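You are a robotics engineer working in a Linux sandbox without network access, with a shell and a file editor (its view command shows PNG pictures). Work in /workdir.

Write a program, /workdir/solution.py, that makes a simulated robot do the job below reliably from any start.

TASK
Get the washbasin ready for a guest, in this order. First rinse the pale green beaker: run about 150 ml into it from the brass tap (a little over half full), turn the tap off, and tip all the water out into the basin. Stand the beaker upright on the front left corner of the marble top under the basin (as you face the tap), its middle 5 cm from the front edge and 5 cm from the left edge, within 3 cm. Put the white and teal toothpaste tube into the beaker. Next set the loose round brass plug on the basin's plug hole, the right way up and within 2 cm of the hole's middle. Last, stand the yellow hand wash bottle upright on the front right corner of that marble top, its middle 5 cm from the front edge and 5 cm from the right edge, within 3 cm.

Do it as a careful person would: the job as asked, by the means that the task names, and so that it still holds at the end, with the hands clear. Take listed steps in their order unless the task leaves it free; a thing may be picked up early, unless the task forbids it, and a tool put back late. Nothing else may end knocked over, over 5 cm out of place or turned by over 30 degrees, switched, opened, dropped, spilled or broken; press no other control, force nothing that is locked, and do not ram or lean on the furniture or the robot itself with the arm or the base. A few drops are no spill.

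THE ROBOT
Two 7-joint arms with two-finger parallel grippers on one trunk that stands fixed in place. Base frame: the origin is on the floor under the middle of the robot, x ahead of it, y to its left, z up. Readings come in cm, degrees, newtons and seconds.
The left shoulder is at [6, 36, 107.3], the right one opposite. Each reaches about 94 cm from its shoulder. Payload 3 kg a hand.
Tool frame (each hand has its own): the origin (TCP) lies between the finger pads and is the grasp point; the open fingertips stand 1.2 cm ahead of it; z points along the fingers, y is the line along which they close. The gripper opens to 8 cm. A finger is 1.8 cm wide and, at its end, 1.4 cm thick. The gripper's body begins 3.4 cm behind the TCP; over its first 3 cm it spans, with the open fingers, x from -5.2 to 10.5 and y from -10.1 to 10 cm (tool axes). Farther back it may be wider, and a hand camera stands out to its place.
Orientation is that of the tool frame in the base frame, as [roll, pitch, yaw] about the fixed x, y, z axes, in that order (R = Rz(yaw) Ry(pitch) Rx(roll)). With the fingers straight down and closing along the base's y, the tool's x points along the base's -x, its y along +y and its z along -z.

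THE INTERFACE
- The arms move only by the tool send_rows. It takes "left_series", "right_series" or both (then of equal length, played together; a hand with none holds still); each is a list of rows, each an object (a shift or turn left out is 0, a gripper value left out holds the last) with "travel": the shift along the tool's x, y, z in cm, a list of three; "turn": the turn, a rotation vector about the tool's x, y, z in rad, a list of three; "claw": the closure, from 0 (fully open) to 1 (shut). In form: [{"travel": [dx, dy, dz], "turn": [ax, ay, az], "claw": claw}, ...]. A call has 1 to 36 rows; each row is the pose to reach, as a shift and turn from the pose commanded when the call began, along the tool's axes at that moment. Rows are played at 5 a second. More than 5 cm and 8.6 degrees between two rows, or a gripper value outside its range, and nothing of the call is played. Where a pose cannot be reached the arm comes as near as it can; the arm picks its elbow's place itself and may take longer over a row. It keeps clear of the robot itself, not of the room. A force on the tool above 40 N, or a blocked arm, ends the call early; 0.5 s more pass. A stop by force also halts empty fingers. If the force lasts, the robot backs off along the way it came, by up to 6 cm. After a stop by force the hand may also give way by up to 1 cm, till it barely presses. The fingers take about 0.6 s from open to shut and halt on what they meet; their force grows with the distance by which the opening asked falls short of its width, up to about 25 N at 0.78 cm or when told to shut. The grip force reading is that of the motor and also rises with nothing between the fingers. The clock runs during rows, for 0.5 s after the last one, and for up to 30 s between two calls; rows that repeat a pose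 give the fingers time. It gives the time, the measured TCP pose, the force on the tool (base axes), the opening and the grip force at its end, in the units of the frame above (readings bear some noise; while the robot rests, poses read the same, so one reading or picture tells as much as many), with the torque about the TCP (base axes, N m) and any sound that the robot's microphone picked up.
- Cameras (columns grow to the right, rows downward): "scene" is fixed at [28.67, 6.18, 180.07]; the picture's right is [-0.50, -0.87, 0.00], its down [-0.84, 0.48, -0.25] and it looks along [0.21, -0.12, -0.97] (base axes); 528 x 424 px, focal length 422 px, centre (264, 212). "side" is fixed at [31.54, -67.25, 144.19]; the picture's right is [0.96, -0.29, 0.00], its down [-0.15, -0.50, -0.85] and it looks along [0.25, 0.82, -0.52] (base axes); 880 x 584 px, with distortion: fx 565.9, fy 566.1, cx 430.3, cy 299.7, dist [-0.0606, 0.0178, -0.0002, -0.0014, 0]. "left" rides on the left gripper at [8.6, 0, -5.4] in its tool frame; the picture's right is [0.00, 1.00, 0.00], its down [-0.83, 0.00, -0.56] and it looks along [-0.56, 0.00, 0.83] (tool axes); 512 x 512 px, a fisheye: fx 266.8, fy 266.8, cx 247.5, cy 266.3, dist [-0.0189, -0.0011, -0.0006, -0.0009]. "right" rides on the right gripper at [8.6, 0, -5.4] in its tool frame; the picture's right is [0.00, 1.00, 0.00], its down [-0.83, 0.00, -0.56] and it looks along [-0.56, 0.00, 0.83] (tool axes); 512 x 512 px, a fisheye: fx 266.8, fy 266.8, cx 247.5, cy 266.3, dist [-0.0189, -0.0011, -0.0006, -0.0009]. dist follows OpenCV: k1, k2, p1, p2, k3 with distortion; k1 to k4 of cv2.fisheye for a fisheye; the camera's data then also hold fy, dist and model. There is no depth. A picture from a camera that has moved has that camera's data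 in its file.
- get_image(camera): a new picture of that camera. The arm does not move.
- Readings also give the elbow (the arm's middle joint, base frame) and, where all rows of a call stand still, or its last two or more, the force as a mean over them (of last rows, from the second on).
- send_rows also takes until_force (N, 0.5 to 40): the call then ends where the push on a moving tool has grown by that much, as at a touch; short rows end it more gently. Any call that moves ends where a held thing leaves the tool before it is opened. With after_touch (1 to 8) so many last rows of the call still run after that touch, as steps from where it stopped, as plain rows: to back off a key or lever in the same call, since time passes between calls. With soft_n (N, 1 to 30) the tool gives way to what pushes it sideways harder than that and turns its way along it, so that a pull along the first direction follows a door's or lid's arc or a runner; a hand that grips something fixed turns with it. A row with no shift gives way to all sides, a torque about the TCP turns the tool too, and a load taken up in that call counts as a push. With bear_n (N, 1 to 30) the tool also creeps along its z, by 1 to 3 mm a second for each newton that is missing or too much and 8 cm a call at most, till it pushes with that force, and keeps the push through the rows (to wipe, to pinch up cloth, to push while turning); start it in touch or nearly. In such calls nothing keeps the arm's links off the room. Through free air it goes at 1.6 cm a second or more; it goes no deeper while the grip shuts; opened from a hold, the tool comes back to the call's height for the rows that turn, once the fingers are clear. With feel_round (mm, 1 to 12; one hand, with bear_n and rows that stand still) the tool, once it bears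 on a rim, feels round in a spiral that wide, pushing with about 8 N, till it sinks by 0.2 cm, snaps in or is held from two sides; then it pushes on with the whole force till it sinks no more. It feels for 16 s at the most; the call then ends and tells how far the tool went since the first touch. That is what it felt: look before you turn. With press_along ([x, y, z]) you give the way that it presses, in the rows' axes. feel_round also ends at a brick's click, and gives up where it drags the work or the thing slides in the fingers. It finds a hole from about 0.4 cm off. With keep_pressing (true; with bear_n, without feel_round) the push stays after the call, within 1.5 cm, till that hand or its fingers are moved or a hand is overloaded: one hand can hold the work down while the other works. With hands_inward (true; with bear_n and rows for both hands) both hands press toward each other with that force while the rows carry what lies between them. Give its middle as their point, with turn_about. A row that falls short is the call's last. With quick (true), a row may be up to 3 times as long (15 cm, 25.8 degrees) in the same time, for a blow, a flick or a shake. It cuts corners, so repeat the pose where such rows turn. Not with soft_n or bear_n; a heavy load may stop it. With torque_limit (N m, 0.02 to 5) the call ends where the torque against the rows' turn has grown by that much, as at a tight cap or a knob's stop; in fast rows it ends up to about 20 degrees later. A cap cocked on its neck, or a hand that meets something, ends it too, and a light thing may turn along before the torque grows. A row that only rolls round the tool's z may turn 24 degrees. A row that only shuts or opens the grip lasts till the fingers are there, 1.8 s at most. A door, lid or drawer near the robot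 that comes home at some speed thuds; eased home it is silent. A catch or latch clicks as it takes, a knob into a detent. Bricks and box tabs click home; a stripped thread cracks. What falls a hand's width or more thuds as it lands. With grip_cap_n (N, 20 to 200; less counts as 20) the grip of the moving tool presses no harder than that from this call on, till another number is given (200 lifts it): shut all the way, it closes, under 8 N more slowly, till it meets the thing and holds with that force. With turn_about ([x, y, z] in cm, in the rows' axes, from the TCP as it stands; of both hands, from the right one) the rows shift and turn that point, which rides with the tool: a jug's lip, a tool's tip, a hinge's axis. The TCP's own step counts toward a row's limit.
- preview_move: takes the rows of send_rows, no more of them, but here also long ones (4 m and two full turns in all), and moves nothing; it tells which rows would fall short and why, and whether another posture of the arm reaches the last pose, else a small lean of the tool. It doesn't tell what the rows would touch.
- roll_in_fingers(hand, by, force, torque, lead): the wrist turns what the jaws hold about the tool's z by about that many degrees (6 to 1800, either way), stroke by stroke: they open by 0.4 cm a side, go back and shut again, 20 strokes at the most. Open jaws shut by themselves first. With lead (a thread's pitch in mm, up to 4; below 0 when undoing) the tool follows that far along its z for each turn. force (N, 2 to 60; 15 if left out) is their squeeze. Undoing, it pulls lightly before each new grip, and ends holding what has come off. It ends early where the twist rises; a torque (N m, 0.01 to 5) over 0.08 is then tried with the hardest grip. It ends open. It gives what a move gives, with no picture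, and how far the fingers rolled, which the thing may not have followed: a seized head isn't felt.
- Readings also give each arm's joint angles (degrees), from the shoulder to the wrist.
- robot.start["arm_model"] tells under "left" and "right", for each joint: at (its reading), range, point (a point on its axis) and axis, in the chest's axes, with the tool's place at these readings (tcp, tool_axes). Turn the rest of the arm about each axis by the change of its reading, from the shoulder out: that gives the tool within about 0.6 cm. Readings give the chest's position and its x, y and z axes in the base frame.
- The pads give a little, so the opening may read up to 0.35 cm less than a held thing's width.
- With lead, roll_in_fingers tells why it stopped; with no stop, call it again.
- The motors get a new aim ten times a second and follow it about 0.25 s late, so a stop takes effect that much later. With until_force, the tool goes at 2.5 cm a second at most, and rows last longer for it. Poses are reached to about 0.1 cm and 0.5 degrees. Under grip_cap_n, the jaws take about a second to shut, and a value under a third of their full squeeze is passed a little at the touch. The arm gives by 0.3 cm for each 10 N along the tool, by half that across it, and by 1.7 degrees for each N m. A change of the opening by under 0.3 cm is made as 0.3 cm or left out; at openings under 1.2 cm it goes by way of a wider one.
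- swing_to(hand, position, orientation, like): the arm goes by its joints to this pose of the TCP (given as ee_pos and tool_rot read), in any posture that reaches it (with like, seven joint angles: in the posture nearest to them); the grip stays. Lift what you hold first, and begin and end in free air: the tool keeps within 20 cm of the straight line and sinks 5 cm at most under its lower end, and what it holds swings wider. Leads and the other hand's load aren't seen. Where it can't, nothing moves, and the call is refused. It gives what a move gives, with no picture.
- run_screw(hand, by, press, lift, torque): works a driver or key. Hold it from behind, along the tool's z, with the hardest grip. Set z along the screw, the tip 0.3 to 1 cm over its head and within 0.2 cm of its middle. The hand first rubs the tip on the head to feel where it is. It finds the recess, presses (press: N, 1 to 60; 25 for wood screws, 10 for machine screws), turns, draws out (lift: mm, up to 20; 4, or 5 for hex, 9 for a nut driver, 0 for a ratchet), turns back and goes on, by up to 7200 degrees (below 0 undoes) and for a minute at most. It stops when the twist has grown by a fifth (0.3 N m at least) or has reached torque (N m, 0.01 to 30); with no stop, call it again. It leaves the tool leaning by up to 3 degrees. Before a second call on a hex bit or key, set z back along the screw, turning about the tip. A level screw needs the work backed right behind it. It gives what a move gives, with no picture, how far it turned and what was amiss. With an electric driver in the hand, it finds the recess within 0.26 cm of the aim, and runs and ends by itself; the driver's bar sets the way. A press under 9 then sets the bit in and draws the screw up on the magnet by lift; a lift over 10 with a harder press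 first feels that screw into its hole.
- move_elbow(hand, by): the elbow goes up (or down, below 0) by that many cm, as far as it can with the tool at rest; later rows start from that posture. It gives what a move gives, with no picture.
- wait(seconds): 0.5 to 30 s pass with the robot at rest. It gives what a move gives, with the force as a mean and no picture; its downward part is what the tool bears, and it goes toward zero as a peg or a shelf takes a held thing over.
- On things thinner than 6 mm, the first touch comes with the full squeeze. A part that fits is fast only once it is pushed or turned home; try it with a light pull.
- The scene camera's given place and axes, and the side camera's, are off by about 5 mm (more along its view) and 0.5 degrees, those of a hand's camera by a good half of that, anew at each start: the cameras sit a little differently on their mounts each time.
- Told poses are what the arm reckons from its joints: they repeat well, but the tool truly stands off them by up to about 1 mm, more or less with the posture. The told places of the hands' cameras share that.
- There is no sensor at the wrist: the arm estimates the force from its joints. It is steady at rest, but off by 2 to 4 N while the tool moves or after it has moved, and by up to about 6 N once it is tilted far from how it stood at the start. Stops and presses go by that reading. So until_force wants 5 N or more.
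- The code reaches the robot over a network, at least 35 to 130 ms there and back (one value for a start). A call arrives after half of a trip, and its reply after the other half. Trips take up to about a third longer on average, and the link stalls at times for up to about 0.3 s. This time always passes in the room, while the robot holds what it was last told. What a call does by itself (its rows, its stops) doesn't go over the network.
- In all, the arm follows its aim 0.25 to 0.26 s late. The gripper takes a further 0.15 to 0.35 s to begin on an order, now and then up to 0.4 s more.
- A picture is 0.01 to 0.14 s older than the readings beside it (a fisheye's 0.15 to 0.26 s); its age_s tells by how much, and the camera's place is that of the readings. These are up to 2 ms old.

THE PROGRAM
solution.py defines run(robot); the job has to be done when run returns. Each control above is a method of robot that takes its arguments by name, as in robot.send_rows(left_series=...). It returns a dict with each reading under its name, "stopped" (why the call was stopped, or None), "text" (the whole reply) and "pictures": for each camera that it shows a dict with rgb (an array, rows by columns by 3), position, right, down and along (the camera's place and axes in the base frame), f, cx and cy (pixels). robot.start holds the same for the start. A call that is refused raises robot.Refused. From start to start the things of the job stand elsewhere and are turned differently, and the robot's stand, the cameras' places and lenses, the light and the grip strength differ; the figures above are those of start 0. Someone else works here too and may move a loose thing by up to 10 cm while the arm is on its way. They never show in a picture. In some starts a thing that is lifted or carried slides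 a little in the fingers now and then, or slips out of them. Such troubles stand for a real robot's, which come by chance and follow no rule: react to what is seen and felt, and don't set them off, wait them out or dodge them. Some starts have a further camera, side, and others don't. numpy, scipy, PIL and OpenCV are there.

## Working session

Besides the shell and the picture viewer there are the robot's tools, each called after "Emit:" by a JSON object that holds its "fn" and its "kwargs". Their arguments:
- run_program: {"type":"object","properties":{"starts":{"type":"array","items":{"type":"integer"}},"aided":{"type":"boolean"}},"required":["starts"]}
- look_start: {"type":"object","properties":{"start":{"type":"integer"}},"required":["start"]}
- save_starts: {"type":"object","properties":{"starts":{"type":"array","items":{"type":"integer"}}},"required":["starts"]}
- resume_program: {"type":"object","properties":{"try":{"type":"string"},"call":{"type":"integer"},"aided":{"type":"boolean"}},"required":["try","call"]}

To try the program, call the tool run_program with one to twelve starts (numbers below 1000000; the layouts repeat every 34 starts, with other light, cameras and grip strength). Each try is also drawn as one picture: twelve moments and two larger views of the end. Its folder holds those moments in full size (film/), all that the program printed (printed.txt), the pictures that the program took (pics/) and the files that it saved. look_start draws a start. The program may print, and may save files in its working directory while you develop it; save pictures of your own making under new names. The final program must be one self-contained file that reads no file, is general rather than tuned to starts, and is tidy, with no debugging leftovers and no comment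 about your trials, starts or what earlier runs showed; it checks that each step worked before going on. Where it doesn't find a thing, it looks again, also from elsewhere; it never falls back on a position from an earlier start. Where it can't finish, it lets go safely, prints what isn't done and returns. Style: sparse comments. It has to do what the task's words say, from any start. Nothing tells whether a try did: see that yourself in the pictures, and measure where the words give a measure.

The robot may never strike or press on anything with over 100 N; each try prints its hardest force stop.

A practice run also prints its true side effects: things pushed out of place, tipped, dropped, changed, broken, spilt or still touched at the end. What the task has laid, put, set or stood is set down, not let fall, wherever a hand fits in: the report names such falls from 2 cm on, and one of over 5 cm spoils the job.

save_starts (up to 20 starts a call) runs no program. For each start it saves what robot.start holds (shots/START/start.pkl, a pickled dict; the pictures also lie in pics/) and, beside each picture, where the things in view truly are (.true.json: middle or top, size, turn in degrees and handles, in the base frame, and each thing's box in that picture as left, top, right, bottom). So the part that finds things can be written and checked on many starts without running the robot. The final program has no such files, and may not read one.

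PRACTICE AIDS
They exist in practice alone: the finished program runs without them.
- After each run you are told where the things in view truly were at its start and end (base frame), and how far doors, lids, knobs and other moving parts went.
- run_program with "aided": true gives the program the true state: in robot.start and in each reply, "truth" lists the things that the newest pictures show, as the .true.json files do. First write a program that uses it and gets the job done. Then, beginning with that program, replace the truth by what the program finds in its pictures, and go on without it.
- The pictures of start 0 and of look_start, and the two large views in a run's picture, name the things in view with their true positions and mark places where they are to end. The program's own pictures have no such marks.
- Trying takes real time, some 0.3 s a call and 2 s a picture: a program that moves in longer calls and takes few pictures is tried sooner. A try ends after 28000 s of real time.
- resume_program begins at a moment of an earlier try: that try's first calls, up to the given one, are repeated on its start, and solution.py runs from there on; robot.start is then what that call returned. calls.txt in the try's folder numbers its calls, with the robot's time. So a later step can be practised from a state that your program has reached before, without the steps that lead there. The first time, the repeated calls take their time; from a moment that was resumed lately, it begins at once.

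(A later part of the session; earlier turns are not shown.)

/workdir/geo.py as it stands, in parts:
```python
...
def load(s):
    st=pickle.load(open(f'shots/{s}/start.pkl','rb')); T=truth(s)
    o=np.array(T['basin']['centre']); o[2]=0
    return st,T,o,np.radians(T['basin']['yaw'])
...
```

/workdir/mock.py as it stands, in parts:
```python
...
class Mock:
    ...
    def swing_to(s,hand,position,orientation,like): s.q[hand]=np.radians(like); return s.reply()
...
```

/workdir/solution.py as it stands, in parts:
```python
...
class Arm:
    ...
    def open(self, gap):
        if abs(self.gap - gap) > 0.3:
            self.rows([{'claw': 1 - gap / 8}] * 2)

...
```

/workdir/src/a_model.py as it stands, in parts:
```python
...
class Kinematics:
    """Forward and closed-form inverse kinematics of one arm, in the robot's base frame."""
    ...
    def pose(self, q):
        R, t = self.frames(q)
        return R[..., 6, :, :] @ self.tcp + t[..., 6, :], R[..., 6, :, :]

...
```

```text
    r = _call0(self, control, **k)
  File "solution.py", line 525, in call
    raise Halted(f'{control} was refused: {refusal}') from refusal
<run_path>.Halted: swing_to was refused: it found no way there; nothing moved

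start 5: the program ran to its end; ended at 277 s after 162 calls; force stops 0; side effects: none; picture: runs/006_start5/film.png
truly, at the start (base frame, cm): rinsing beaker middle [38.7, 17.4, 81.0], turned 72.0 degrees; basin middle [55.4, -0.6, 83.9], turned 0.0 degrees; vanity top middle [54.6, -1.1, 76.0], turned 0.0 degrees; toothpaste tube middle [39.0, -20.0, 84.8], turned 0.0 degrees; basin plug middle [49.0, -21.0, 78.1], turned 0.0 degrees; plug hole top [55.4, -0.6, 78.7], turned 0.0 degrees; hand wash bottle middle [68.6, -19.1, 85.0], turned -84.0 degrees; temperature knob middle [72.0, 7.3, 112.2], turned to 0.0 degrees (shut -45.0, open 45.0); tap lever middle [71.0, 7.3, 107.1], turned to 0.0 degrees (shut 0.0, open 48.0); bottle cap middle [68.6, -19.1, 93.0], turned -84.0 degrees
truly, at the end (base frame, cm): rinsing beaker middle [39.2, 17.3, 81.0], turned 72.0 degrees; basin middle [55.4, -0.6, 83.9], turned 0.0 degrees; vanity top middle [54.6, -1.1, 76.0], turned 0.0 degrees; toothpaste tube middle [39.2, 17.1, 85.3], turned 0.0 degrees; basin plug middle [55.4, -0.6, 80.2], turned -12.0 degrees; plug hole top [55.4, -0.6, 78.7], turned 0.0 degrees; hand wash bottle middle [39.2, -19.5, 85.0], turned -100.0 degrees
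truly, parts that move: temperature knob turns from -45 (shut) to 45 (open) degrees: 0 at the start, -0.8 to 0.2 on the way, 0.2 at the end; tap lever turns from 0 (shut) to 48 (open) degrees: 0 at the start, 0 to 9.9 on the way, 0 at the end; vanity drawer slides from 0 (shut) to 300 (open) mm: 0 at the start, 0 to 0 on the way, 0 at the end; large flush button slides from 0 (shut) to 6 (open) mm: -0 at the start, -0 to -0 on the way, -0 at the end; soap pump slides from 0 (shut) to 13 (open) mm: -0 at the start, -0 to -0 on the way, -0 at the end
ne
#140 244.2 pick r [ 12.2 -18.3  96.9] q [-44  38  68 113 -56  50  61] F [0.7, 0.9, -0.9] gap 5.47 0.0    
#141 246.6 pick r [ 13.2 -18.6  93. ] q [-39  41  62 111 -60  48  63] F [1.1, 0.3, -0.6] gap 5.47 0.0    
#142 248.1 shut<pick r [ 13.2 -18.6  93. ] q [-39  41  61 111 -60  48  63] F [1.7, 0.3, 0.7] gap 2.39 23.7    
   true bottle [ 13.2 -18.6  85. ] 0 None
  plan right cost 1.99 t 0.3 [(-25, 15, 0.2), (-25, 15, 0.0)]
#144 249.6 set_down r [ 13.2 -18.6  94.1] q [-40  40  63 111 -60  50  63] F [-0.3, 0.4, -3.6] gap 2.39 23.9    
#145 250.8 set_down r [ 13.2 -18.5  94.6] q [-41  40  64 111 -59  50  62] F [-0.8, 0.5, -2.7] gap 2.39 23.2    
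#146 252.3 set_down r [  8.8 -19.6  94.4] q [-47  33  67 121 -58  45  67] F [1.0, 2.6, -4.9] gap 2.39 24.0    
#147 254.1 set_down r [  3.7 -21.   94.5] q [-58  26  75 131 -55  41  70] F [0.6, -0.8, -1.3] gap 2.39 24.1    
#148 255.8 set_down r [ -1.7 -21.3  94.6] q [-75  21  92 141 -52  38  73] F [3.0, 0.6, -2.7] gap 2.39 24.2    
#149 257.6 set_down r [ -6.9 -20.2  94.5] q [-88  24 107 149 -56  40  82] F [0.1, 0.6, -3.8] gap 2.39 23.6    
#150 259.1 set_down r [-11.3 -18.8  94.5] q [-93  28 116 154 -58  44  91] F [1.4, 0.5, -2.5] gap 2.39 24.6    
#151 260.9 set_down r [-16.2 -19.   94.5] q [-98  35 124 161 -60  49  97] F [0.5, -0.6, -3.8] gap 2.39 24.2    
#152 262.0 set_down r [-16.2 -18.9  94.3] q [-98  34 123 161 -60  48  98] F [0.0, -0.4, -2.8] gap 2.39 24.0    
   true bottle [-16.3 -18.9  86.3] 0 None
   believed [-16.24 -18.8   86.41]
#154 264.2 set_down r [-16.2 -18.9  93. ] q [-97  32 121 161 -61  46  99] F [-0.6, 0.7, 0.9] gap 2.39 24.2    
#155 266.0 open<set_down r [-16.2 -18.9  93. ] q [-97  32 121 161 -61  46  99] F [-0.5, 1.6, -1.3] gap 5.49 0.0    
#156 268.2 set_down r [-17.4 -18.3  97.6] q [-100   41  130  161  -57   56   97] F [0.4, 0.8, 0.0] gap 5.49 0.1    
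#157 269.7 set_down r [-18.5 -17.7 102.6] q [-100   47  137  158  -50   66   95] F [0.5, 1.5, -1.4] gap 5.49 0.1    
   true bottle [-16.2 -18.9  85. ] 0 None
#159 271.8 travel<park r [ -7.8 -36.2  95.9] q [-104   37  109  147  -59   65   55] F [-1.0, 0.8, 0.4] gap 5.49 0.0 dq 0.6   
#160 273.6 travel<park r [-17.5 -54.2  91.4] q [-90   9  73 142 -39  74  36] F [0.6, 1.0, -0.4] gap 5.49 0.1 dq 0.6   
#161 275.4 travel<park r [-25.6 -63.9 107. ] q [-72 -18  34 136 -20  85  19] F [-1.2, -0.5, -0.5] gap 5.49 0.1 dq 3.0   
#162 277.1 travel<park r [-34.5 -61.3 126.4] q [-61 -45   1 130   1  95  -1] F [-0.5, -0.2, -0.5] gap 5.49 0.1 dq 1.3

start 12: the program crashed; ended at 2 s after 2 calls; force stops 0; side effects: none; picture: runs/006_start12/film.png
truly, at the start (base frame, cm): rinsing beaker middle [56.1, 18.2, 81.0], turned 179.0 degrees; basin middle [65.4, -0.6, 83.9], turned 0.0 degrees; vanity top middle [64.6, -1.1, 76.0], turned 0.0 degrees; toothpaste tube middle [49.0, -20.0, 84.8], turned 0.0 degrees; basin plug middle [60.2, -22.5, 78.1], turned -1.0 degrees; plug hole top [65.4, -0.6, 78.7], turned 0.0 degrees; hand wash bottle middle [82.6, -21.8, 85.0], turned 86.0 degrees; temperature knob middle [82.0, 7.3, 112.2], turned to 0.0 degrees (shut -45.0, open 45.0); tap lever middle [81.0, 7.3, 107.1], turned to 0.0 degrees (shut 0.0, open 48.0); bottle cap middle [82.6, -21.8, 93.0], turned 86.0 degrees
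truly, at the end (base frame, cm): rinsing beaker middle [56.1, 18.2, 81.0], turned 179.0 degrees; basin middle [65.4, -0.6, 83.9], turned 0.0 degrees; vanity top middle [64.6, -1.1, 76.0], turned 0.0 degrees; toothpaste tube middle [49.0, -20.0, 84.8], turned 0.0 degrees; basin plug middle [60.2, -22.5, 78.1], turned -1.0 degrees; plug hole top [65.4, -0.6, 78.7], turned 0.0 degrees; hand wash bottle middle [82.6, -21.8, 85.0], turned 86.0 degrees; temperature knob middle [82.0, 7.3, 112.2], turned to 0.0 degrees (shut -45.0, open 45.0); tap lever middle [81.0, 7.3, 107.1], turned to 0.0 degrees (shut 0.0, open 48.0); bottle cap middle [82.6, -21.8, 93.0], turned 86.0 degrees
truly, parts that move: temperature knob turns from -45 (shut) to 45 (open) degrees: 0 at the start, 0 to 0 on the way, 0 at the end; tap lever turns from 0 (shut) to 48 (open) degrees: 0 at the start, 0 to 0 on the way, 0 at the end
#1 1.8 travel<park l [-27.1  33.9 134.3] q [  2 -46   2 123   0  88   4] F [2.1, -0.5, 1.6] gap 7.99 0.0 dq 0.9   
TROUBLE swing_to was refused: it found no way there; nothing moved
Traceback (most recent call last):
  File "solution.py", line 523, in call
    reply = getattr(self.robot, control)(**arguments)
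Refused: it found no way there; nothing moved

The above exception was the direct cause of the following exception:

Traceback (most recent call last):
  File "solution.py", line 923, in run
    try: _run0(robot)
         ~~~~~^^^^^^^
  File "solution.py", line 880, in run
    job.run()
    ~~~~~~~^^
  File "solution.py", line 865, in run
    self.park(self.left)
    ~~~~~~~~~^^^^^^^^^^^
  File "solution.py", line 748, in park
    arm.travel(postures[np.argmin(cost)])
    ~~~~~~~~~~^^^^^^^^^^^^^^^^^^^^^^^^^^^
  File "solution.py", line 464, in travel
    self.swing(a, b)
    ~~~~~~~~~~^^^^^^
  File "solution.py", line 474, in swing
    reply = self.world.call('swing_to', hand=self.name, position=p.tolist(), like=np.degrees(q).tolist(),
  File "solution.py", line 900, in _call
    r = _call0(self, control, **k)
  File "solution.py", line 525, in call
    raise Halted(f'{control} was refused: {refusal}') from refusal
<run_path>.Halted: swing_to was refused: it found no way there; nothing moved

start 16: the program crashed; ended at 238 s after 128 calls; force stops 0; side effects: none; picture: runs/006_start16/film.png
truly, at the start (base frame, cm): rinsing beaker middle [39.8, 30.2, 81.0], turned 45.0 degrees; basin middle [60.8, 24.6, 83.9], turned 45.0 degrees; vanity top middle [60.6, 23.7, 76.0], turned 45.0 degrees; toothpaste tube middle [62.9, -0.7, 84.8], turned 45.0 degrees; basin plug middle [70.7, 5.7, 78.1], turned 45.0 degrees; plug hole top [60.8, 24.6, 78.7], turned 45.0 degrees; hand wash bottle middle [82.4, 19.9, 85.0], turned -125.0 degrees; temperature knob middle [66.9, 41.9, 112.2], turned to 0.0 degrees (shut -45.0, open 45.0); tap lever middle [66.3, 41.2, 107.1], turned to 0.0 degrees (shut 0.0, open 48.0)
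truly, at the end (base frame, cm): rinsing beaker middle [36.8, 25.8, 81.0], turned 60.0 degrees; basin middle [60.8, 24.6, 83.9], turned 45.0 degrees; vanity top middle [60.6, 23.7, 76.0], turned 45.0 degrees; toothpaste tube middle [36.8, 25.8, 85.3], turned 45.0 degrees; basin plug middle [60.8, 24.6, 80.2], turned 45.0 degrees; plug hole top [60.8, 24.6, 78.7], turned 45.0 degrees; hand wash bottle middle [82.4, 19.9, 85.0], turned -125.0 degrees
truly, parts that move: temperature knob turns from -45 (shut) to 45 (open) degrees: 0 at the start, 0 to 1.4 on the way, 1.4 at the end; tap lever turns from 0 (shut) to 48 (open) degrees: 0 at the start, 0 to 9.6 on the way, 0 at the end; vanity drawer slides from 0 (shut) to 300 (open) mm: 0 at the start, 0 to 0 on the way, 0 at the end
 q [ 48  47  -5  76  27  44 -60] F [0.6, -0.4, -0.5] gap 4.53 0.1    
   true plug [ 0.   0.  80.2] 0 None
  plan failed right 0.1
#125 234.3 travel<park<choose r [-10.3  -1.3 111.5] q [ 50  20  -7  90  22  56 -46] F [-1.1, 0.8, -1.6] gap 4.53 0.0 dq 3.3   
#126 235.9 travel<park<choose r [-24.2  -1.4 126.1] q [ 51  -7  -7 103  13  69 -30] F [-1.4, 1.2, -0.4] gap 4.53 0.0 dq 4.5   
#127 238.2 travel<park<choose r [-41.1  -2.4 133.3] q [ 46 -33  -1 117   7  82 -15] F [-1.0, 1.5, -0.3] gap 4.53 0.0 dq 0.3   
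TROUBLE swing_to was refused: it found no way there; nothing moved
Traceback (most recent call last):
  File "solution.py", line 523, in call
    reply = getattr(self.robot, control)(**arguments)
Refused: it found no way there; nothing moved

The above exception was the direct cause of the following exception:

Traceback (most recent call last):
  File "solution.py", line 923, in run
    try: _run0(robot)
         ~~~~~^^^^^^^
  File "solution.py", line 880, in run
    job.run()
    ~~~~~~~^^
  File "solution.py", line 872, in run
    arm = self.pick([self.right, self.left], name, tilts, [stage, letting_go])
  File "solution.py", line 769, in pick
    arm, plan = self.choose(name, tilts, stages, arms)
                ~~~~~~~~~~~^^^^^^^^^^^^^^^^^^^^^^^^^^^
  File "solution.py", line 754, in choose
    self.park(arm.other)
    ~~~~~~~~~^^^^^^^^^^^
  File "solution.py", line 748, in park
    arm.travel(postures[np.argmin(cost)])
    ~~~~~~~~~~^^^^^^^^^^^^^^^^^^^^^^^^^^^
  File "solution.py", line 464, in travel
    self.swing(a, b)
    ~~~~~~~~~~^^^^^^
  File "solution.py", line 474, in swing
    reply = self.world.call('swing_to', hand=self.name, position=p.tolist(), like=np.degrees(q).tolist(),
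  File "solution.py", line 900, in _call
    r = _call0(self, control, **k)
  File "solution.py", line 525, in call
    raise Halted(f'{control} was refused: {refusal}') from refusal
<run_path>.Halted: swing_to was refused: it found no way there; nothing moved

start 18: the program crashed; ended at 2 s after 2 calls; force stops 0; side effects: none; picture: runs/006_start18/film.png
truly, at the start (base frame, cm): rinsing beaker middle [59.5, 23.2, 81.0], turned 0.0 degrees; basin middle [70.4, 4.4, 83.9], turned 0.0 degrees; vanity top middle [69.6, 3.9, 76.0], turned 0.0 degrees; toothpaste tube middle [54.0, -15.0, 84.8], turned 0.0 degrees; basin plug middle [51.6, -8.3, 78.1], turned 180.0 degrees; plug hole top [70.4, 4.4, 78.7], turned 0.0 degrees; hand wash bottle middle [79.2, -17.0, 85.0], turned -176.0 degrees; temperature knob middle [87.0, 12.3, 112.2], turned to 0.0 degrees (shut -45.0, open 45.0); tap lever middle [86.0, 12.3, 107.1], turned to 0.0 degrees (shut 0.0, open 48.0); bottle cap middle [79.2, -17.0, 93.0], turned -176.0 degrees
truly, at the end (base frame, cm): rinsing beaker middle [59.5, 23.2, 81.0], turned 0.0 degrees; basin middle [70.4, 4.4, 83.9], turned 0.0 degrees; vanity top middle [69.6, 3.9, 76.0], turned 0.0 degrees; toothpaste tube middle [54.0, -15.0, 84.8], turned 0.0 degrees; basin plug middle [51.6, -8.3, 78.1], turned 180.0 degrees; plug hole top [70.4, 4.4, 78.7], turned 0.0 degrees; hand wash bottle middle [79.2, -17.0, 85.0], turned -176.0 degrees; bottle cap middle [79.2, -17.0, 93.0], turned -176.0 degrees
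truly, parts that move: temperature knob turns from -45 (shut) to 45 (open) degrees: 0 at the start, 0 to 0 on the way, 0 at the end; tap lever turns from 0 (shut) to 48 (open) degrees: 0 at the start, 0 to 0 on the way, 0 at the end
#1 1.8 travel<park l [-29.3  31.2 138.3] q [  2 -38  -1 112   0  92   1] F [-0.6, -1.5, 1.0] gap 7.99 0.0 dq 0.6   
TROUBLE swing_to was refused: it found no way there; nothing moved
Traceback (most recent call last):
  File "solution.py", line 523, in call
    reply = getattr(self.robot, control)(**arguments)
Refused: it found no way there; nothing moved

The above exception was the direct cause of the following exception:

Traceback (most recent call last):
  File "solution.py", line 923, in run
    try: _run0(robot)
         ~~~~~^^^^^^^
  File "solution.py", line 880, in run
    job.run()
    ~~~~~~~^^
  File "solution.py", line 865, in run
    self.park(self.left)
    ~~~~~~~~~^^^^^^^^^^^
  File "solution.py", line 748, in park
    arm.travel(postures[np.argmin(cost)])
    ~~~~~~~~~~^^^^^^^^^^^^^^^^^^^^^^^^^^^
  File "solution.py", line 464, in travel
    self.swing(a, b)
    ~~~~~~~~~~^^^^^^
  File "solution.py", line 474, in swing
    reply = self.world.call('swing_to', hand=self.name, position=p.tolist(), like=np.degrees(q).tolist(),
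  File "solution.py", line 900, in _call
    r = _call0(self, control, **k)
  File "solution.py", line 525, in call
    raise Halted(f'{control} was refused: {refusal}') from refusal
<run_path>.Halted: swing_to was refused: it found no way there; nothing moved

start 23: the program crashed; ended at 2 s after 2 calls; force stops 0; side effects: none; picture: runs/006_start23/film.png
truly, at the start (base frame, cm): rinsing beaker middle [46.1, 12.4, 81.0], turned 104.0 degrees; basin middle [60.4, -5.6, 83.9], turned 0.0 degrees; vanity top middle [59.6, -6.1, 76.0], turned 0.0 degrees; toothpaste tube middle [44.0, -25.0, 84.8], turned 0.0 degrees; basin plug middle [55.0, -27.3, 78.1], turned 92.0 degrees; plug hole top [60.4, -5.6, 78.7], turned 0.0 degrees; hand wash bottle middle [77.3, -24.1, 85.0], turned -98.0 degrees; temperature knob middle [77.0, 2.3, 112.2], turned to 0.0 degrees (shut -45.0, open 45.0); tap lever middle [76.0, 2.3, 107.1], turned to 0.0 degrees (shut 0.0, open 48.0); bottle cap middle [77.3, -24.1, 93.0], turned -98.0 degrees
truly, at the end (base frame, cm): rinsing beaker middle [46.1, 12.4, 81.0], turned 104.0 degrees; basin middle [60.4, -5.6, 83.9], turned 0.0 degrees; vanity top middle [59.6, -6.1, 76.0], turned 0.0 degrees; toothpaste tube middle [44.0, -25.0, 84.8], turned 0.0 degrees; basin plug middle [55.0, -27.3, 78.1], turned 92.0 degrees; plug hole top [60.4, -5.6, 78.7], turned 0.0 degrees; hand wash bottle middle [77.3, -24.1, 85.0], turned -98.0 degrees; bottle cap middle [77.3, -24.1, 93.0], turned -98.0 degrees; temperature knob middle [77.0, 2.3, 112.2], turned to 0.0 degrees (shut -45.0, open 45.0); tap lever middle [76.0, 2.3, 107.1], turned to 0.0 degrees (shut 0.0, open 48.0)
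truly, parts that move: temperature knob turns from -45 (shut) to 45 (open) degrees: 0 at the start, 0 to 0 on the way, 0 at the end; tap lever turns from 0 (shut) to 48 (open) degrees: 0 at the start, 0 to 0 on the way, 0 at the end
#1 1.8 travel<park l [-21.8  35.  138.8] q [  6 -41   4 112   0  93  10] F [0.6, 1.0, -0.4] gap 8.0 0.0 dq 0.1   
TROUBLE swing_to was refused: it found no way there; nothing moved
Traceback (most recent call last):
  File "solution.py", line 523, in call
    reply = getattr(self.robot, control)(**arguments)
Refused: it found no way there; nothing moved

The above exception was the direct cause of the following exception:

Traceback (most recent call last):
  File "solution.py", line 923, in run
    try: _run0(robot)
         ~~~~~^^^^^^^
  File "solution.py", line 880, in run
    job.run()
    ~~~~~~~^^
  File "solution.py", line 865, in run
    self.park(self.left)
    ~~~~~~~~~^^^^^^^^^^^
  File "solution.py", line 748, in park
    arm.travel(postures[np.argmin(cost)])
    ~~~~~~~~~~^^^^^^^^^^^^^^^^^^^^^^^^^^^
  File "solution.py", line 464, in travel
    self.swing(a, b)
    ~~~~~~~~~~^^^^^^
  File "solution.py", line 474, in swing
    reply = self.world.call('swing_to', hand=self.name, position=p.tolist(), like=np.degrees(q).tolist(),
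  File "solution.py", line 900, in _call
    r = _call0(self, control, **k)
  File "solution.py", line 525, in call
    raise Halted(f'{control} was refused: {refusal}') from refusal
<run_path>.Halted: swing_to was refused: it found no way there; nothing moved

start 24: the program crashed; ended at 8 s after 5 calls; force stops 0; side effects: none; picture: runs/006_start24/film.png
truly, at the start (base frame, cm): rinsing beaker middle [53.5, 24.1, 81.0], turned 175.0 degrees; basin middle [60.4, 4.4, 83.9], turned 0.0 degrees; vanity top middle [59.6, 3.9, 76.0], turned 0.0 degrees; toothpaste tube middle [43.3, -15.1, 84.8], turned -158.0 degrees; basin plug middle [54.0, -16.0, 78.1], turned 0.0 degrees; plug hole top [60.4, 4.4, 78.7], turned 0.0 degrees; hand wash bottle middle [70.9, -16.1, 85.0], turned 85.0 degrees; temperature knob middle [77.0, 12.3, 112.2], turned to 0.0 degrees (shut -45.0, open 45.0); tap lever middle [76.0, 12.3, 107.1], turned to 0.0 degrees (shut 0.0, open 48.0); bottle cap middle [70.9, -16.1, 93.0], turned 85.0 degrees
truly, at the end (base frame, cm): rinsing beaker middle [53.5, 24.1, 81.0], turned 175.0 degrees; basin middle [60.4, 4.4, 83.9], turned 0.0 degrees; vanity top middle [59.6, 3.9, 76.0], turned 0.0 degrees; toothpaste tube middle [43.3, -15.1, 84.8], turned -158.0 degrees; basin plug middle [54.0, -16.0, 78.1], turned 0.0 degrees; plug hole top [60.4, 4.4, 78.7], turned 0.0 degrees; hand wash bottle middle [70.9, -16.1, 85.0], turned 85.0 degrees
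truly, parts that move: temperature knob turns from -45 (shut) to 45 (open) degrees: 0 at the start, 0 to 0 on the way, 0 at the end; tap lever turns from 0 (shut) to 48 (open) degrees: 0 at the start, 0 to 0 on the way, 0 at the end
#1 1.6 travel<park l [ -8.   41.3 129.8] q [-16 -13   4 100   0  93   8] F [-2.2, -2.8, 0.9] gap 8.01 0.0 dq 0.2   
#2 3.8 travel<park l [-23.2  53.9 129.3] q [-36 -29   1 115  -1  94   4] F [0.8, -0.7, 0.6] gap 8.01 0.1 dq 1.3   
#3 5.3 travel<park l [-39.5  57.4 126.4] q [-62 -45   1 130   1  95  -1] F [-0.7, -1.0, 0.5] gap 8.01 0.2 dq 1.5   
#4 7.5 travel<park r [-17.7 -34.9 138.8] q [  5 -35   3 109   0  91   8] F [0.7, 0.5, 1.5] gap 8.01 0.1 dq 0.2   
TROUBLE swing_to was refused: it found no way there; nothing moved
Traceback (most recent call last):
  File "solution.py", line 523, in call
    reply = getattr(self.robot, control)(**arguments)
Refused: it found no way there; nothing moved

The above exception was the direct cause of the following exception:

Traceback (most recent call last):
  File "solution.py", line 923, in run
    try: _run0(robot)
         ~~~~~^^^^^^^
  File "solution.py", line 880, in run
    job.run()
    ~~~~~~~^^
  File "solution.py", line 866, in run
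    self.park(self.right)
    ~~~~~~~~~^^^^^^^^^^^^
  File "solution.py", line 748, in park
    arm.travel(postures[np.argmin(cost)])
    ~~~~~~~~~~^^^^^^^^^^^^^^^^^^^^^^^^^^^
  File "solution.py", line 464, in travel
    self.swing(a, b)
    ~~~~~~~~~~^^^^^^
  File "solution.py", line 474, in swing
    reply = self.world.call('swing_to', hand=self.name, position=p.tolist(), like=np.degrees(q).tolist(),
  File "solution.py", line 900, in _call
    r = _call0(self, control, **k)
  File "solution.py", line 525, in call
    raise Halted(f'{control} was refused: {refusal}') from refusal
<run_path>.Halted: swing_to was refused: it found no way there; nothing moved

start 26: the program ran to its end; ended at 296 s after 161 calls; force stops 0; side effects: none; picture: runs/006_start26/film.png
truly, at the start (base frame, cm): rinsing beaker middle [27.4, 11.0, 81.0], turned 129.0 degrees; basin middle [53.7, 10.5, 83.9], turned 45.0 degrees; vanity top middle [53.5, 9.5, 76.0], turned 45.0 degrees; toothpaste tube middle [56.7, -14.9, 84.8], turned 132.0 degrees; basin plug middle [63.6, -8.5, 78.1], turned 45.0 degrees; plug hole top [53.7, 10.5, 78.7], turned 45.0 degrees; hand wash bottle middle [73.2, 2.5, 85.0], turned 38.0 degrees; temperature knob middle [59.9, 27.7, 112.2], turned to 0.0 degrees (shut -45.0, open 45.0); tap lever middle [59.2, 27.1, 107.1], turned to 0.0 degrees (shut 0.0, open 48.0); bottle cap middle [73.2, 2.5, 93.0], turned 38.0 degrees
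truly, at the end (base frame, cm): rinsing beaker middle [29.8, 11.8, 81.0], turned 118.0 degrees; basin middle [53.7, 10.5, 83.9], turned 45.0 degrees; vanity top middle [53.5, 9.5, 76.0], turned 45.0 degrees; toothpaste tube middle [29.6, 11.8, 85.3], turned 147.0 degrees; basin plug middle [53.8, 10.5, 80.2], turned 45.0 degrees; plug hole top [53.7, 10.5, 78.7], turned 45.0 degrees; hand wash bottle middle [55.4, -14.1, 85.0], turned 35.0 degrees
truly, parts that move: temperature knob turns from -45 (shut) to 45 (open) degrees: 0 at the start, -0.1 to 0.7 on the way, 0.6 at the end; tap lever turns from 0 (shut) to 48 (open) degrees: 0 at the start, 0 to 9.6 on the way, 0 at the end; vanity drawer slides from 0 (shut) to 300 (open) mm: 0 at the start, 0 to 0 on the way, 0 at the end
.52 0.0    
#139 263.8 pick r [  8.1 -19.5  93. ] q [ -5  60  57  75 -65  64  67] F [-1.1, -1.0, -0.1] gap 5.52 0.1    
#140 265.9 shut<pick r [  8.1 -19.5  93. ] q [ -4  60  57  75 -65  65  67] F [-0.1, 1.5, 0.5] gap 2.4 23.7    
   true bottle [  8.06 -19.52  85.  ] 0 None
  plan right cost 0.31 t 0.3 [(-52, 15, 0.0), (-52, 15, 0.0)]
#142 267.5 set_down r [  8.2 -19.6  94.2] q [ -5  59  57  74 -64  66  66] F [1.5, -1.5, -2.0] gap 2.4 23.9    
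#143 268.8 set_down r [  8.3 -19.7  94.2] q [ -4  59  57  74 -64  66  66] F [0.6, -0.3, -0.5] gap 2.4 24.3    
#144 270.0 set_down r [  8.2 -19.9  94.5] q [ -4  59  57  74 -64  66  66] F [1.1, -1.0, -1.5] gap 2.4 24.5    
#145 271.6 set_down r [  3.6 -21.1  94.5] q [-14  54  61  87 -64  62  68] F [-1.1, -0.5, -2.6] gap 2.4 24.3    
#146 273.4 set_down r [ -1.7 -21.3  94.4] q [-24  47  63 101 -63  58  71] F [-0.5, -1.0, -3.5] gap 2.4 24.4    
#147 275.2 set_down r [ -6.8 -20.2  94.5] q [-33  41  68 113 -63  53  74] F [1.1, -1.4, -3.4] gap 2.4 24.5    
#148 276.9 set_down r [-11.4 -19.1  94.5] q [-43  36  74 123 -63  49  75] F [-1.6, 1.8, -3.5] gap 2.4 23.9    
#149 278.7 set_down r [-16.2 -18.9  94.5] q [-55  32  81 132 -61  45  74] F [0.4, -0.7, -3.1] gap 2.4 24.1    
#150 279.9 set_down r [-16.2 -18.9  94.2] q [-54  32  80 132 -62  45  75] F [-0.7, -0.5, -0.6] gap 2.4 24.3    
   true bottle [-16.19 -18.88  86.2 ] 0 None
   believed [-16.17 -18.86  86.37]
#152 282.3 set_down r [-16.3 -18.9  93. ] q [-52  33  78 132 -64  45  76] F [0.5, -1.9, 2.6] gap 2.4 23.7    
#153 284.1 open<set_down r [-16.3 -18.9  93. ] q [-52  33  78 132 -64  45  76] F [1.1, -1.6, 1.2] gap 5.5 0.1    
#154 286.2 set_down r [-17.  -17.9  97.6] q [-62  30  90 134 -57  48  73] F [0.5, -2.1, 1.3] gap 5.5 0.0    
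#155 287.8 set_down r [-17.8 -16.8 102.6] q [-72  33 104 134 -54  55  71] F [0.7, -0.5, -0.1] gap 5.5 0.1    
   true bottle [-16.19 -18.6   85.  ] 0 None
#157 289.5 travel<park r [-25.7 -33.2  99. ] q [-69  15  81 128 -43  55  54] F [0.1, -0.7, 0.6] gap 5.5 0.0 dq 2.8   
#158 290.8 travel<park r [-38.2 -46.9 105.4] q [-69   2  63 122 -37  59  40] F [-1.2, -1.4, 0.1] gap 5.5 0.1 dq 0.6   
#159 293.0 travel<park r [-55.8 -46.6 112.2] q [-68 -14  44 125 -24  71  27] F [1.0, -0.1, 1.4] gap 5.5 0.0 dq 2.4   
#160 294.6 travel<park r [-68.1 -39.  120.5] q [-61 -29  19 128 -13  83  14] F [0.9, -0.4, 1.0] gap 5.5 0.0 dq 2.2   
#161 296.0 travel<park r [-74.3 -28.  126.4] q [-59 -45   0 130   0  95   0] F [1.5, -1.7, -0.6] gap 5.5 0.1 dq 0.7

start 33: the program crashed; ended at 23 s after 11 calls; force stops 0; side effects: none; picture: runs/006_start33/film.png
truly, at the start (base frame, cm): rinsing beaker middle [33.4, 25.3, 81.0], turned 54.0 degrees; basin middle [53.7, 17.5, 83.9], turned 45.0 degrees; vanity top middle [53.5, 16.6, 76.0], turned 45.0 degrees; toothpaste tube middle [55.9, -7.8, 84.8], turned 45.0 degrees; basin plug middle [65.7, 0.5, 78.1], turned -128.0 degrees; plug hole top [53.7, 17.5, 78.7], turned 45.0 degrees; hand wash bottle middle [76.2, 13.8, 85.0], turned -39.0 degrees; temperature knob middle [59.9, 34.8, 112.2], turned to 0.0 degrees (shut -45.0, open 45.0); tap lever middle [59.2, 34.2, 107.1], turned to 0.0 degrees (shut 0.0, open 48.0)
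truly, at the end (base frame, cm): rinsing beaker middle [33.4, 25.3, 81.0], turned 54.0 degrees; basin middle [53.7, 17.5, 83.9], turned 45.0 degrees; vanity top middle [53.5, 16.6, 76.0], turned 45.0 degrees; toothpaste tube middle [55.9, -7.8, 84.8], turned 45.0 degrees; basin plug middle [65.7, 0.5, 78.1], turned -128.0 degrees; plug hole top [53.7, 17.5, 78.7], turned 45.0 degrees; hand wash bottle middle [76.2, 13.8, 85.0], turned -39.0 degrees
truly, parts that move: temperature knob turns from -45 (shut) to 45 (open) degrees: 0 at the start, 0 to 0 on the way, 0 at the end; tap lever turns from 0 (shut) to 48 (open) degrees: 0 at the start, 0 to 0 on the way, 0 at the end
0.2), (174, 72, 0.2), (174, 72, 0.0)]
  plan left cost 15.00 t 0.6 [(-36, 20, 0.0), (-51, 20, 0.2), (-51, 20, 0.0)]
#7 17.8 travel<pick<rinse l [-45.3  26.7 132.6] q [110 -51  -4 130 -16  84 -17] F [-1.2, 1.9, 0.5] gap 7.99 0.0 dq 2.6   
#8 19.0 travel<pick<rinse l [-43.2  13.9 131.7] q [100 -43  -7 130 -31  71 -34] F [-1.3, 1.4, 0.7] gap 7.99 0.0 dq 0.9   
#9 20.9 travel<pick<rinse l [-38.7   4.6 130.3] q [ 61 -41  13 143 -70  38 -78] F [-1.3, 0.0, 2.4] gap 7.99 0.0 dq 1.6   
#10 22.7 travel<pick<rinse l [-31.8   4.4 110.6] q [  26  -39   30  156 -108    6 -122] F [0.0, -1.6, 2.7] gap 7.99 0.0 dq 1.0   
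TROUBLE swing_to was refused: it found no way there; nothing moved
Traceback (most recent call last):
  File "solution.py", line 523, in call
    reply = getattr(self.robot, control)(**arguments)
Refused: it found no way there; nothing moved

The above exception was the direct cause of the following exception:

Traceback (most recent call last):
  File "solution.py", line 923, in run
    try: _run0(robot)
         ~~~~~^^^^^^^
  File "solution.py", line 880, in run
    job.run()
    ~~~~~~~^^
  File "solution.py", line 867, in run
    self.rinse()
    ~~~~~~~~~~^^
  File "solution.py", line 848, in rinse
    self.pick([self.left], 'beaker', (20, 30, 40), [along_top(RELAY_SPOT), letting_go])
    ~~~~~~~~~^^^^^^^^^^^^^^^^^^^^^^^^^^^^^^^^^^^^^^^^^^^^^^^^^^^^^^^^^^^^^^^^^^^^^^^^^^
  File "solution.py", line 770, in pick
    arm.travel(plan.first)
    ~~~~~~~~~~^^^^^^^^^^^^
  File "solution.py", line 464, in travel
    self.swing(a, b)
    ~~~~~~~~~~^^^^^^
  File "solution.py", line 474, in swing
    reply = self.world.call('swing_to', hand=self.name, position=p.tolist(), like=np.degrees(q).tolist(),
  File "solution.py", line 900, in _call
    r = _call0(self, control, **k)
  File "solution.py", line 525, in call
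    raise Halted(f'{control} was refused: {refusal}') from refusal
<run_path>.Halted: swing_to was refused: it found no way there; nothing moved
```

```bash
cd /workdir; grep -h "^fill\|^closed\|MOVED\|MISSED\|believed\|true " runs/006_start{5,16,26}/printed.txt | grep -v "^fill\|lever" | cut -c1-110 | head -70; python3 - <<'E'
import pickle,numpy as np
L,_=pickle.load(open('runs/006_start33/xlog.pkl','rb'))
print([ (c,np.round(k.get('like')).tolist()) for c,k,q,r in L[-3:]])
E
cat src/a_model.py > solution.py; cat >> solution.py <<'E'
def run(robot):
    st=robot.start; K=Kinematics(st['arm_model']['left'],np.array(st['chest position']))
    def go(q):
        p,R=K.pose(np.radians(q))
        try:
            r=robot.swing_to(hand='left',position=p.tolist(),like=list(map(float,q)),orientation=Rotation.from_matrix(R).as_euler('xyz',degrees=True).tolist())
            print(q,'ok',np.round(np.array(r['left_joint angles'])-q).astype(int).tolist(),p.round().tolist()); return True
        except robot.Refused as e:
            print(q,'REF',str(e)[:30],p.round().tolist()); return False
    for q2 in (-45,-52,-58,-64,-70,-76): go([0,q2,0,130,0,95,0])
    for q4 in (140,150,157,163,168): go([0,-45,0,q4,0,95,0])
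    go([0,-45,0,130,0,95,0])
    for q2 in (-55,-65,-75): go([0,q2,0,160,0,95,0])
    go([0,-45,0,130,0,95,0]); go([-45,-45,0,130,0,95,0])
    for q2 in (-55,-65,-75): go([-45,q2,0,130,0,95,0])
    go([0,-30,0,130,0,60,0])
    for q4,q6 in ((145,40),(150,20),(156,6),(160,0),(164,0),(164,-15)): go([0,-30,0,q4,0,q6,0])
E
```

```text
   true beaker [-16.7  18.   81. ] 0 None
   true beaker [-16.7  18.   81. ] 0 None
closed [-17.2, 1.2, -1.7] [ 15.63   7.93 104.73] 58.103975535168274 59.123343527013276
   true beaker [-16.2  17.8  82.2] 0 None
   believed [-16.19  17.86  82.19]
   true beaker [-16.2  17.9  81. ] 0 None
   true tube [-16.4 -19.4  84.8] 0 None
   true tube [-16.4 -19.4  84.8] 0 None
   true tube [-16.2  17.9  86.6] 0 None
   believed [-16.28  17.9   86.55]
   true tube [-16.2  17.7  85.3] 0 None
   true plug [ -6.4 -20.4  78.1] 0 None
   true plug [ -6.4 -20.4  78.1] 0 None
   true plug [ 0.   0.3 81.9] 12 None
   believed [ 0.06  0.34 81.86]
   true plug [ 0.   0.  80.2] 0 None
   true bottle [ 13.2 -18.5  85. ] 0 None
   true bottle [ 13.2 -18.6  85. ] 0 None
   true bottle [-16.3 -18.9  86.3] 0 None
   believed [-16.24 -18.8   86.41]
   true bottle [-16.2 -18.9  85. ] 0 None
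   true beaker [-10.89  18.81  81.  ] 0 None
   true beaker [-10.89  18.81  81.  ] 0 None
closed [-9.9, -12.7, -1.3] [ 15.67   7.92 104.73] 128.44036697247708 129.45973496432214
   true beaker [-16.19  17.75  82.2 ] 0 None
   believed [-16.17  17.78  82.23]
   true beaker [-16.12  17.82  81.  ] 0 None
   true tube [-16.4  -19.37  84.8 ] 0 None
   true tube [-16.4  -19.52  84.9 ] 1 None
   true tube [-16.05  17.75  86.6 ] 1 None
   believed [-16.14  17.84  86.56]
   true tube [-16.12  17.82  85.3 ] 0 None
   true plug [ -6.36 -20.36  78.1 ] 0 None
   true plug [ -6.36 -20.36  78.1 ] 0 None
   true plug [ 0.21  0.21 81.8 ] 12 None
   believed [ 0.26  0.25 81.77]
   true plug [ 0.   0.  80.2] 0 None
   true beaker [-18.24  18.95  81.  ] 0 None
   true beaker [-18.31  18.88  81.  ] 0 None
closed [-15.6, -5.8, 0.9] [ 15.58   7.88 104.67] 143.7308868501529 145.76962283384302
   true beaker [-15.98  17.82  82.3 ] 1 None
   believed [-16.16  17.88  82.24]
   true beaker [-15.98  17.82  81.  ] 0 None
   true tube [-15.84 -20.08  84.8 ] 0 None
   true tube [-15.77 -20.01  84.9 ] 1 None
   true tube [-15.98  17.96  86.1 ] 1 None
   believed [-16.    17.8   86.56]
   true tube [-16.12  17.96  85.3 ] 0 None
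   true plug [ -6.43 -20.44  78.1 ] 0 None
   true plug [ -6.36 -20.51  78.1 ] 0 None
   true plug [ 0.21  0.35 81.9 ] 12 None
   believed [ 0.26  0.23 81.87]
   true plug [ 0.07 -0.07 80.2 ] 0 None
   true bottle [  8.13 -19.45  85.  ] 0 None
   true bottle [  8.06 -19.52  85.  ] 0 None
   true bottle [-16.19 -18.88  86.2 ] 0 None
   believed [-16.17 -18.86  86.37]
   true bottle [-16.19 -18.6   85.  ] 0 NoneTraceback (most recent call last):
  File "<stdin>", line 2, in <module>
FileNotFoundError: [Errno 2] No such file or directory: 'runs/006_start33/xlog.pkl'
```

Emit:
{"fn": "run_program", "kwargs": {"starts": [18], "aided": true}}

```text
start 18: the program ran to its end; ended at 33 s after 27 calls; force stops 0; side effects: none; picture: runs/007_start18/film.png
truly, at the start (base frame, cm): rinsing beaker middle [59.5, 23.2, 81.0], turned 0.0 degrees; basin middle [70.4, 4.4, 83.9], turned 0.0 degrees; vanity top middle [69.6, 3.9, 76.0], turned 0.0 degrees; toothpaste tube middle [54.0, -15.0, 84.8], turned 0.0 degrees; basin plug middle [51.6, -8.3, 78.1], turned 180.0 degrees; plug hole top [70.4, 4.4, 78.7], turned 0.0 degrees; hand wash bottle middle [79.2, -17.0, 85.0], turned -176.0 degrees; temperature knob middle [87.0, 12.3, 112.2], turned to 0.0 degrees (shut -45.0, open 45.0); tap lever middle [86.0, 12.3, 107.1], turned to 0.0 degrees (shut 0.0, open 48.0); bottle cap middle [79.2, -17.0, 93.0], turned -176.0 degrees
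truly, at the end (base frame, cm): rinsing beaker middle [59.5, 23.2, 81.0], turned 0.0 degrees; basin middle [70.4, 4.4, 83.9], turned 0.0 degrees; vanity top middle [69.6, 3.9, 76.0], turned 0.0 degrees; toothpaste tube middle [54.0, -15.0, 84.8], turned 0.0 degrees; basin plug middle [51.6, -8.3, 78.1], turned 180.0 degrees; plug hole top [70.4, 4.4, 78.7], turned 0.0 degrees; hand wash bottle middle [79.2, -17.0, 85.0], turned -176.0 degrees; tap lever middle [86.0, 12.3, 107.1], turned to 0.0 degrees (shut 0.0, open 48.0); temperature knob middle [87.0, 12.3, 112.2], turned to 0.0 degrees (shut -45.0, open 45.0); bottle cap middle [79.2, -17.0, 93.0], turned -176.0 degrees
truly, parts that move: temperature knob turns from -45 (shut) to 45 (open) degrees: 0 at the start, 0 to 0 on the way, 0 at the end; tap lever turns from 0 (shut) to 48 (open) degrees: 0 at the start, 0 to 0 on the way, 0 at the end
[0, -45, 0, 130, 0, 95, 0] ok [0, 0, 0, 0, 0, 0, 0] [36.0, 36.0, 126.0]
[0, -52, 0, 130, 0, 95, 0] ok [0, 0, 0, 0, 0, 0, 0] [33.0, 36.0, 130.0]
[0, -58, 0, 130, 0, 95, 0] ok [0, 0, 0, 0, 0, 0, 0] [31.0, 36.0, 133.0]
[0, -64, 0, 130, 0, 95, 0] ok [0, 0, 0, 0, 0, 0, 0] [28.0, 36.0, 135.0]
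[0, -70, 0, 130, 0, 95, 0] ok [0, 0, 0, 0, 0, 0, 0] [25.0, 36.0, 137.0]
[0, -76, 0, 130, 0, 95, 0] ok [0, 0, 0, 0, 0, 0, 0] [22.0, 36.0, 139.0]
[0, -45, 0, 140, 0, 95, 0] ok [0, 0, 0, 0, 0, 0, 0] [34.0, 36.0, 118.0]
[0, -45, 0, 150, 0, 95, 0] ok [0, 0, 0, 0, 0, 0, 0] [30.0, 36.0, 111.0]
[0, -45, 0, 157, 0, 95, 0] ok [0, 0, 0, 0, 0, 0, 0] [27.0, 36.0, 106.0]
[0, -45, 0, 163, 0, 95, 0] ok [0, 0, 0, 0, 0, 0, 0] [23.0, 36.0, 103.0]
[0, -45, 0, 168, 0, 95, 0] ok [0, 0, 0, 0, 0, 0, 0] [20.0, 36.0, 100.0]
[0, -45, 0, 130, 0, 95, 0] ok [0, 0, 0, 0, 0, 0, 0] [36.0, 36.0, 126.0]
[0, -55, 0, 160, 0, 95, 0] ok [0, 0, 0, 0, 0, 0, 0] [25.0, 36.0, 108.0]
[0, -65, 0, 160, 0, 95, 0] ok [0, 0, 0, 0, 0, 0, 0] [25.0, 36.0, 111.0]
[0, -75, 0, 160, 0, 95, 0] ok [0, 0, 0, 0, 0, 0, 0] [24.0, 36.0, 114.0]
[0, -45, 0, 130, 0, 95, 0] ok [0, 0, 0, 0, 0, 0, 0] [36.0, 36.0, 126.0]
[-45, -45, 0, 130, 0, 95, 0] ok [1, 0, -1, 0, 0, 0, 1] [27.0, 57.0, 126.0]
[-45, -55, 0, 130, 0, 95, 0] ok [2, 0, -1, 0, -1, 0, 1] [24.0, 54.0, 131.0]
[-45, -65, 0, 130, 0, 95, 0] ok [2, 0, -1, 0, -1, 0, 1] [21.0, 51.0, 135.0]
[-45, -75, 0, 130, 0, 95, 0] ok [2, 0, 0, 0, -1, 0, 2] [18.0, 48.0, 139.0]
[0, -30, 0, 130, 0, 60, 0] ok [0, 0, 0, 0, 0, 0, 0] [52.0, 36.0, 124.0]
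[0, -30, 0, 145, 0, 40, 0] ok [0, 0, 0, 0, 0, 0, 0] [52.0, 36.0, 115.0]
[0, -30, 0, 150, 0, 20, 0] ok [0, 0, 0, 0, 0, 0, 0] [55.0, 36.0, 117.0]
[0, -30, 0, 156, 0, 6, 0] ok [0, 0, 0, 0, 0, 0, 0] [55.0, 36.0, 116.0]
[0, -30, 0, 160, 0, 0, 0] ok [0, 0, 0, 0, 0, 0, 0] [54.0, 36.0, 114.0]
[0, -30, 0, 164, 0, 0, 0] ok [0, 0, 0, 0, 0, 0, 0] [52.0, 36.0, 110.0]
[0, -30, 0, 164, 0, -15, 0] ok [0, 0, 0, 0, 0, 0, 0] [53.0, 36.0, 116.0]
```

```bash
cd /workdir; grep -h -B3 -A1 "^fill" runs/006_start{5,16,26}/printed.txt | cut -c1-130; ls runs/006_start5 runs/006_start33; tail -3 runs/006_start33/calls.txt | cut -c1-400
cat src/a_model.py > solution.py; cat >> solution.py <<'E'
def run(robot):
    st=robot.start; K=Kinematics(st['arm_model']['left'],np.array(st['chest position']))
    def go(q,say=True):
        p,R=K.pose(np.radians(q))
        try:
            r=robot.swing_to(hand='left',position=p.tolist(),like=list(map(float,q)),orientation=Rotation.from_matrix(R).as_euler('xyz',degrees=True).tolist())
            if say: print(q,'ok',np.round(np.array(r['left_joint angles'])-q).astype(int).tolist())
            return True
        except robot.Refused as e:
            print(q,'REF',str(e)[:30]); return False
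    a=[2,-38,-1,112,0,92,1]
    for b in ([0,-75,0,130,0,95,0],[0,-68,0,130,0,95,0],[0,-60,0,130,0,95,0],[0,-55,0,130,0,95,0],[0,-75,0,112,0,95,0],[0,-75,0,150,0,95,0],[0,-60,0,130,0,125,0],[0,-60,0,130,0,60,0],[0,-75,0,130,0,125,0]):
        go([0,-45,0,125,0,95,0],False); go(a,False); go(b)
E
```

```text
#26 55.8 fill<rinse l [ 15.6   7.9 104.7] q [ -94  -39  110  115  148   42 -122] F [0.1, -0.4, 0.3] gap 3.49 0.1    
#27 57.8 shut<fill<rinse l [ 15.6   7.9 104.7] q [ -94  -39  110  115  148   42 -122] F [0.4, -0.8, -0.2] gap 1.13 20.3    
#30 62.0 fill<rinse l [ 14.5   7.9 104.8] q [ -95  -34  113  115  132   35 -107] F [6.2, -1.6, -0.3] gap 1.13 21.0    
fill 63.85 -92.8 14.3
fill 64.95 -81.5 10.2
fill 65.95 -66.3 15.3
fill 67.05 -51.0 13.9
fill 68.05 -39.8 11.2
fill 69.15 -24.5 13.9
fill 70.15 -13.3 11.2
fill 71.25 1.0 13.0
fill 72.25 15.3 14.3
fill 73.25 31.6 16.3
fill 74.35 44.9 12.0
fill 75.35 57.1 12.2
fill 76.45 70.3 12.0
fill 77.45 85.6 15.3
fill 78.55 98.9 12.0
fill 79.55 112.1 13.3
#48 81.5 fill<rinse l [ 15.6   7.9 104.7] q [ -94  -40  110  116  154   45 -128] F [-17.2, 1.2, -1.7] gap 1.17 20.4    
--
#26 59.0 fill<rinse l [ 15.6   7.9 104.7] q [-96 -55  91 132 149  29 -99] F [1.3, -1.7, -2.9] gap 3.47 0.1    
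#27 61.8 shut<fill<rinse l [ 15.6   7.9 104.7] q [-95 -55  91 132 149  29 -99] F [2.5, -1.8, -1.8] gap 1.15 17.8    
#30 66.2 fill<rinse l [ 14.6   7.9 104.8] q [-94 -42  91 131 132  24 -88] F [9.5, 1.8, -1.6] gap 1.15 17.9    
fill 68.15 26.5 13.0
fill 69.25 37.7 10.2
fill 70.45 53.0 12.7
fill 71.55 68.3 13.9
fill 72.65 83.6 13.9
fill 73.75 98.9 13.9
fill 74.85 112.1 12.0
#39 77.0 fill<rinse l [ 15.7   7.9 104.7] q [ -95  -60   91  132  156   31 -103] F [-9.9, -12.7, -1.3] gap 1.18 18.9    
--
#30 68.1 fill<rinse l [ 15.6   7.9 104.7] q [ -42  -14   57  147 -147   40 -190] F [-2.1, 1.2, 0.5] gap 3.55 0.1    
#31 70.3 shut<fill<rinse l [ 15.6   7.9 104.7] q [ -42  -14   57  147 -147   40 -190] F [-1.8, 1.4, 0.8] gap 1.15 19.5    
#34 74.7 fill<rinse l [ 14.5   7.9 104.8] q [ -40  -16   53  143 -146   26 -186] F [3.9, 4.2, -0.4] gap 1.15 19.3    
fill 76.75 28.5 12.7
fill 77.85 41.8 12.0
fill 78.95 56.1 13.0
fill 80.05 69.3 12.0
fill 81.25 83.6 11.9
fill 82.35 96.8 12.0
fill 83.45 112.1 13.9
#43 85.5 fill<rinse l [ 15.6   7.9 104.7] q [ -42  -14   58  148 -148   46 -191] F [-15.6, -5.8, 0.9] gap 1.18 20.4    
runs/006_start33:
calls.txt
film
film.png
pics
printed.txt
solution.py

runs/006_start5:
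calls.txt
film
film.png
pics
printed.txt
solution.py
8 19.0 s swing_to
9 20.9 s swing_to
10 22.7 s swing_to
```

Emit:
{"fn": "run_program", "kwargs": {"starts": [18], "aided": true}}

```text
start 18: the program ran to its end; ended at 29 s after 27 calls; force stops 0; side effects: none; picture: runs/008_start18/film.png
truly, at the start (base frame, cm): rinsing beaker middle [59.5, 23.2, 81.0], turned 0.0 degrees; basin middle [70.4, 4.4, 83.9], turned 0.0 degrees; vanity top middle [69.6, 3.9, 76.0], turned 0.0 degrees; toothpaste tube middle [54.0, -15.0, 84.8], turned 0.0 degrees; basin plug middle [51.6, -8.3, 78.1], turned 180.0 degrees; plug hole top [70.4, 4.4, 78.7], turned 0.0 degrees; hand wash bottle middle [79.2, -17.0, 85.0], turned -176.0 degrees; temperature knob middle [87.0, 12.3, 112.2], turned to 0.0 degrees (shut -45.0, open 45.0); tap lever middle [86.0, 12.3, 107.1], turned to 0.0 degrees (shut 0.0, open 48.0); bottle cap middle [79.2, -17.0, 93.0], turned -176.0 degrees
truly, at the end (base frame, cm): rinsing beaker middle [59.5, 23.2, 81.0], turned 0.0 degrees; basin middle [70.4, 4.4, 83.9], turned 0.0 degrees; vanity top middle [69.6, 3.9, 76.0], turned 0.0 degrees; toothpaste tube middle [54.0, -15.0, 84.8], turned 0.0 degrees; basin plug middle [51.6, -8.3, 78.1], turned 180.0 degrees; plug hole top [70.4, 4.4, 78.7], turned 0.0 degrees; hand wash bottle middle [79.2, -17.0, 85.0], turned -176.0 degrees; bottle cap middle [79.2, -17.0, 93.0], turned -176.0 degrees
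truly, parts that move: temperature knob turns from -45 (shut) to 45 (open) degrees: 0 at the start, 0 to 0 on the way, 0 at the end; tap lever turns from 0 (shut) to 48 (open) degrees: 0 at the start, 0 to 0 on the way, 0 at the end
[0, -75, 0, 130, 0, 95, 0] REF it found no way there; nothing
[0, -68, 0, 130, 0, 95, 0] REF it found no way there; nothing
[0, -60, 0, 130, 0, 95, 0] ok [0, 0, 0, 0, 0, 0, 0]
[0, -55, 0, 130, 0, 95, 0] ok [0, 0, 0, 0, 0, 0, 0]
[0, -75, 0, 112, 0, 95, 0] REF it found no way there; nothing
[0, -75, 0, 150, 0, 95, 0] ok [0, 0, 0, 0, 0, 0, 0]
[0, -60, 0, 130, 0, 125, 0] ok [0, 0, 0, 0, 0, 0, 0]
[0, -60, 0, 130, 0, 60, 0] REF it found no way there; nothing
[0, -75, 0, 130, 0, 125, 0] REF it found no way there; nothing
```

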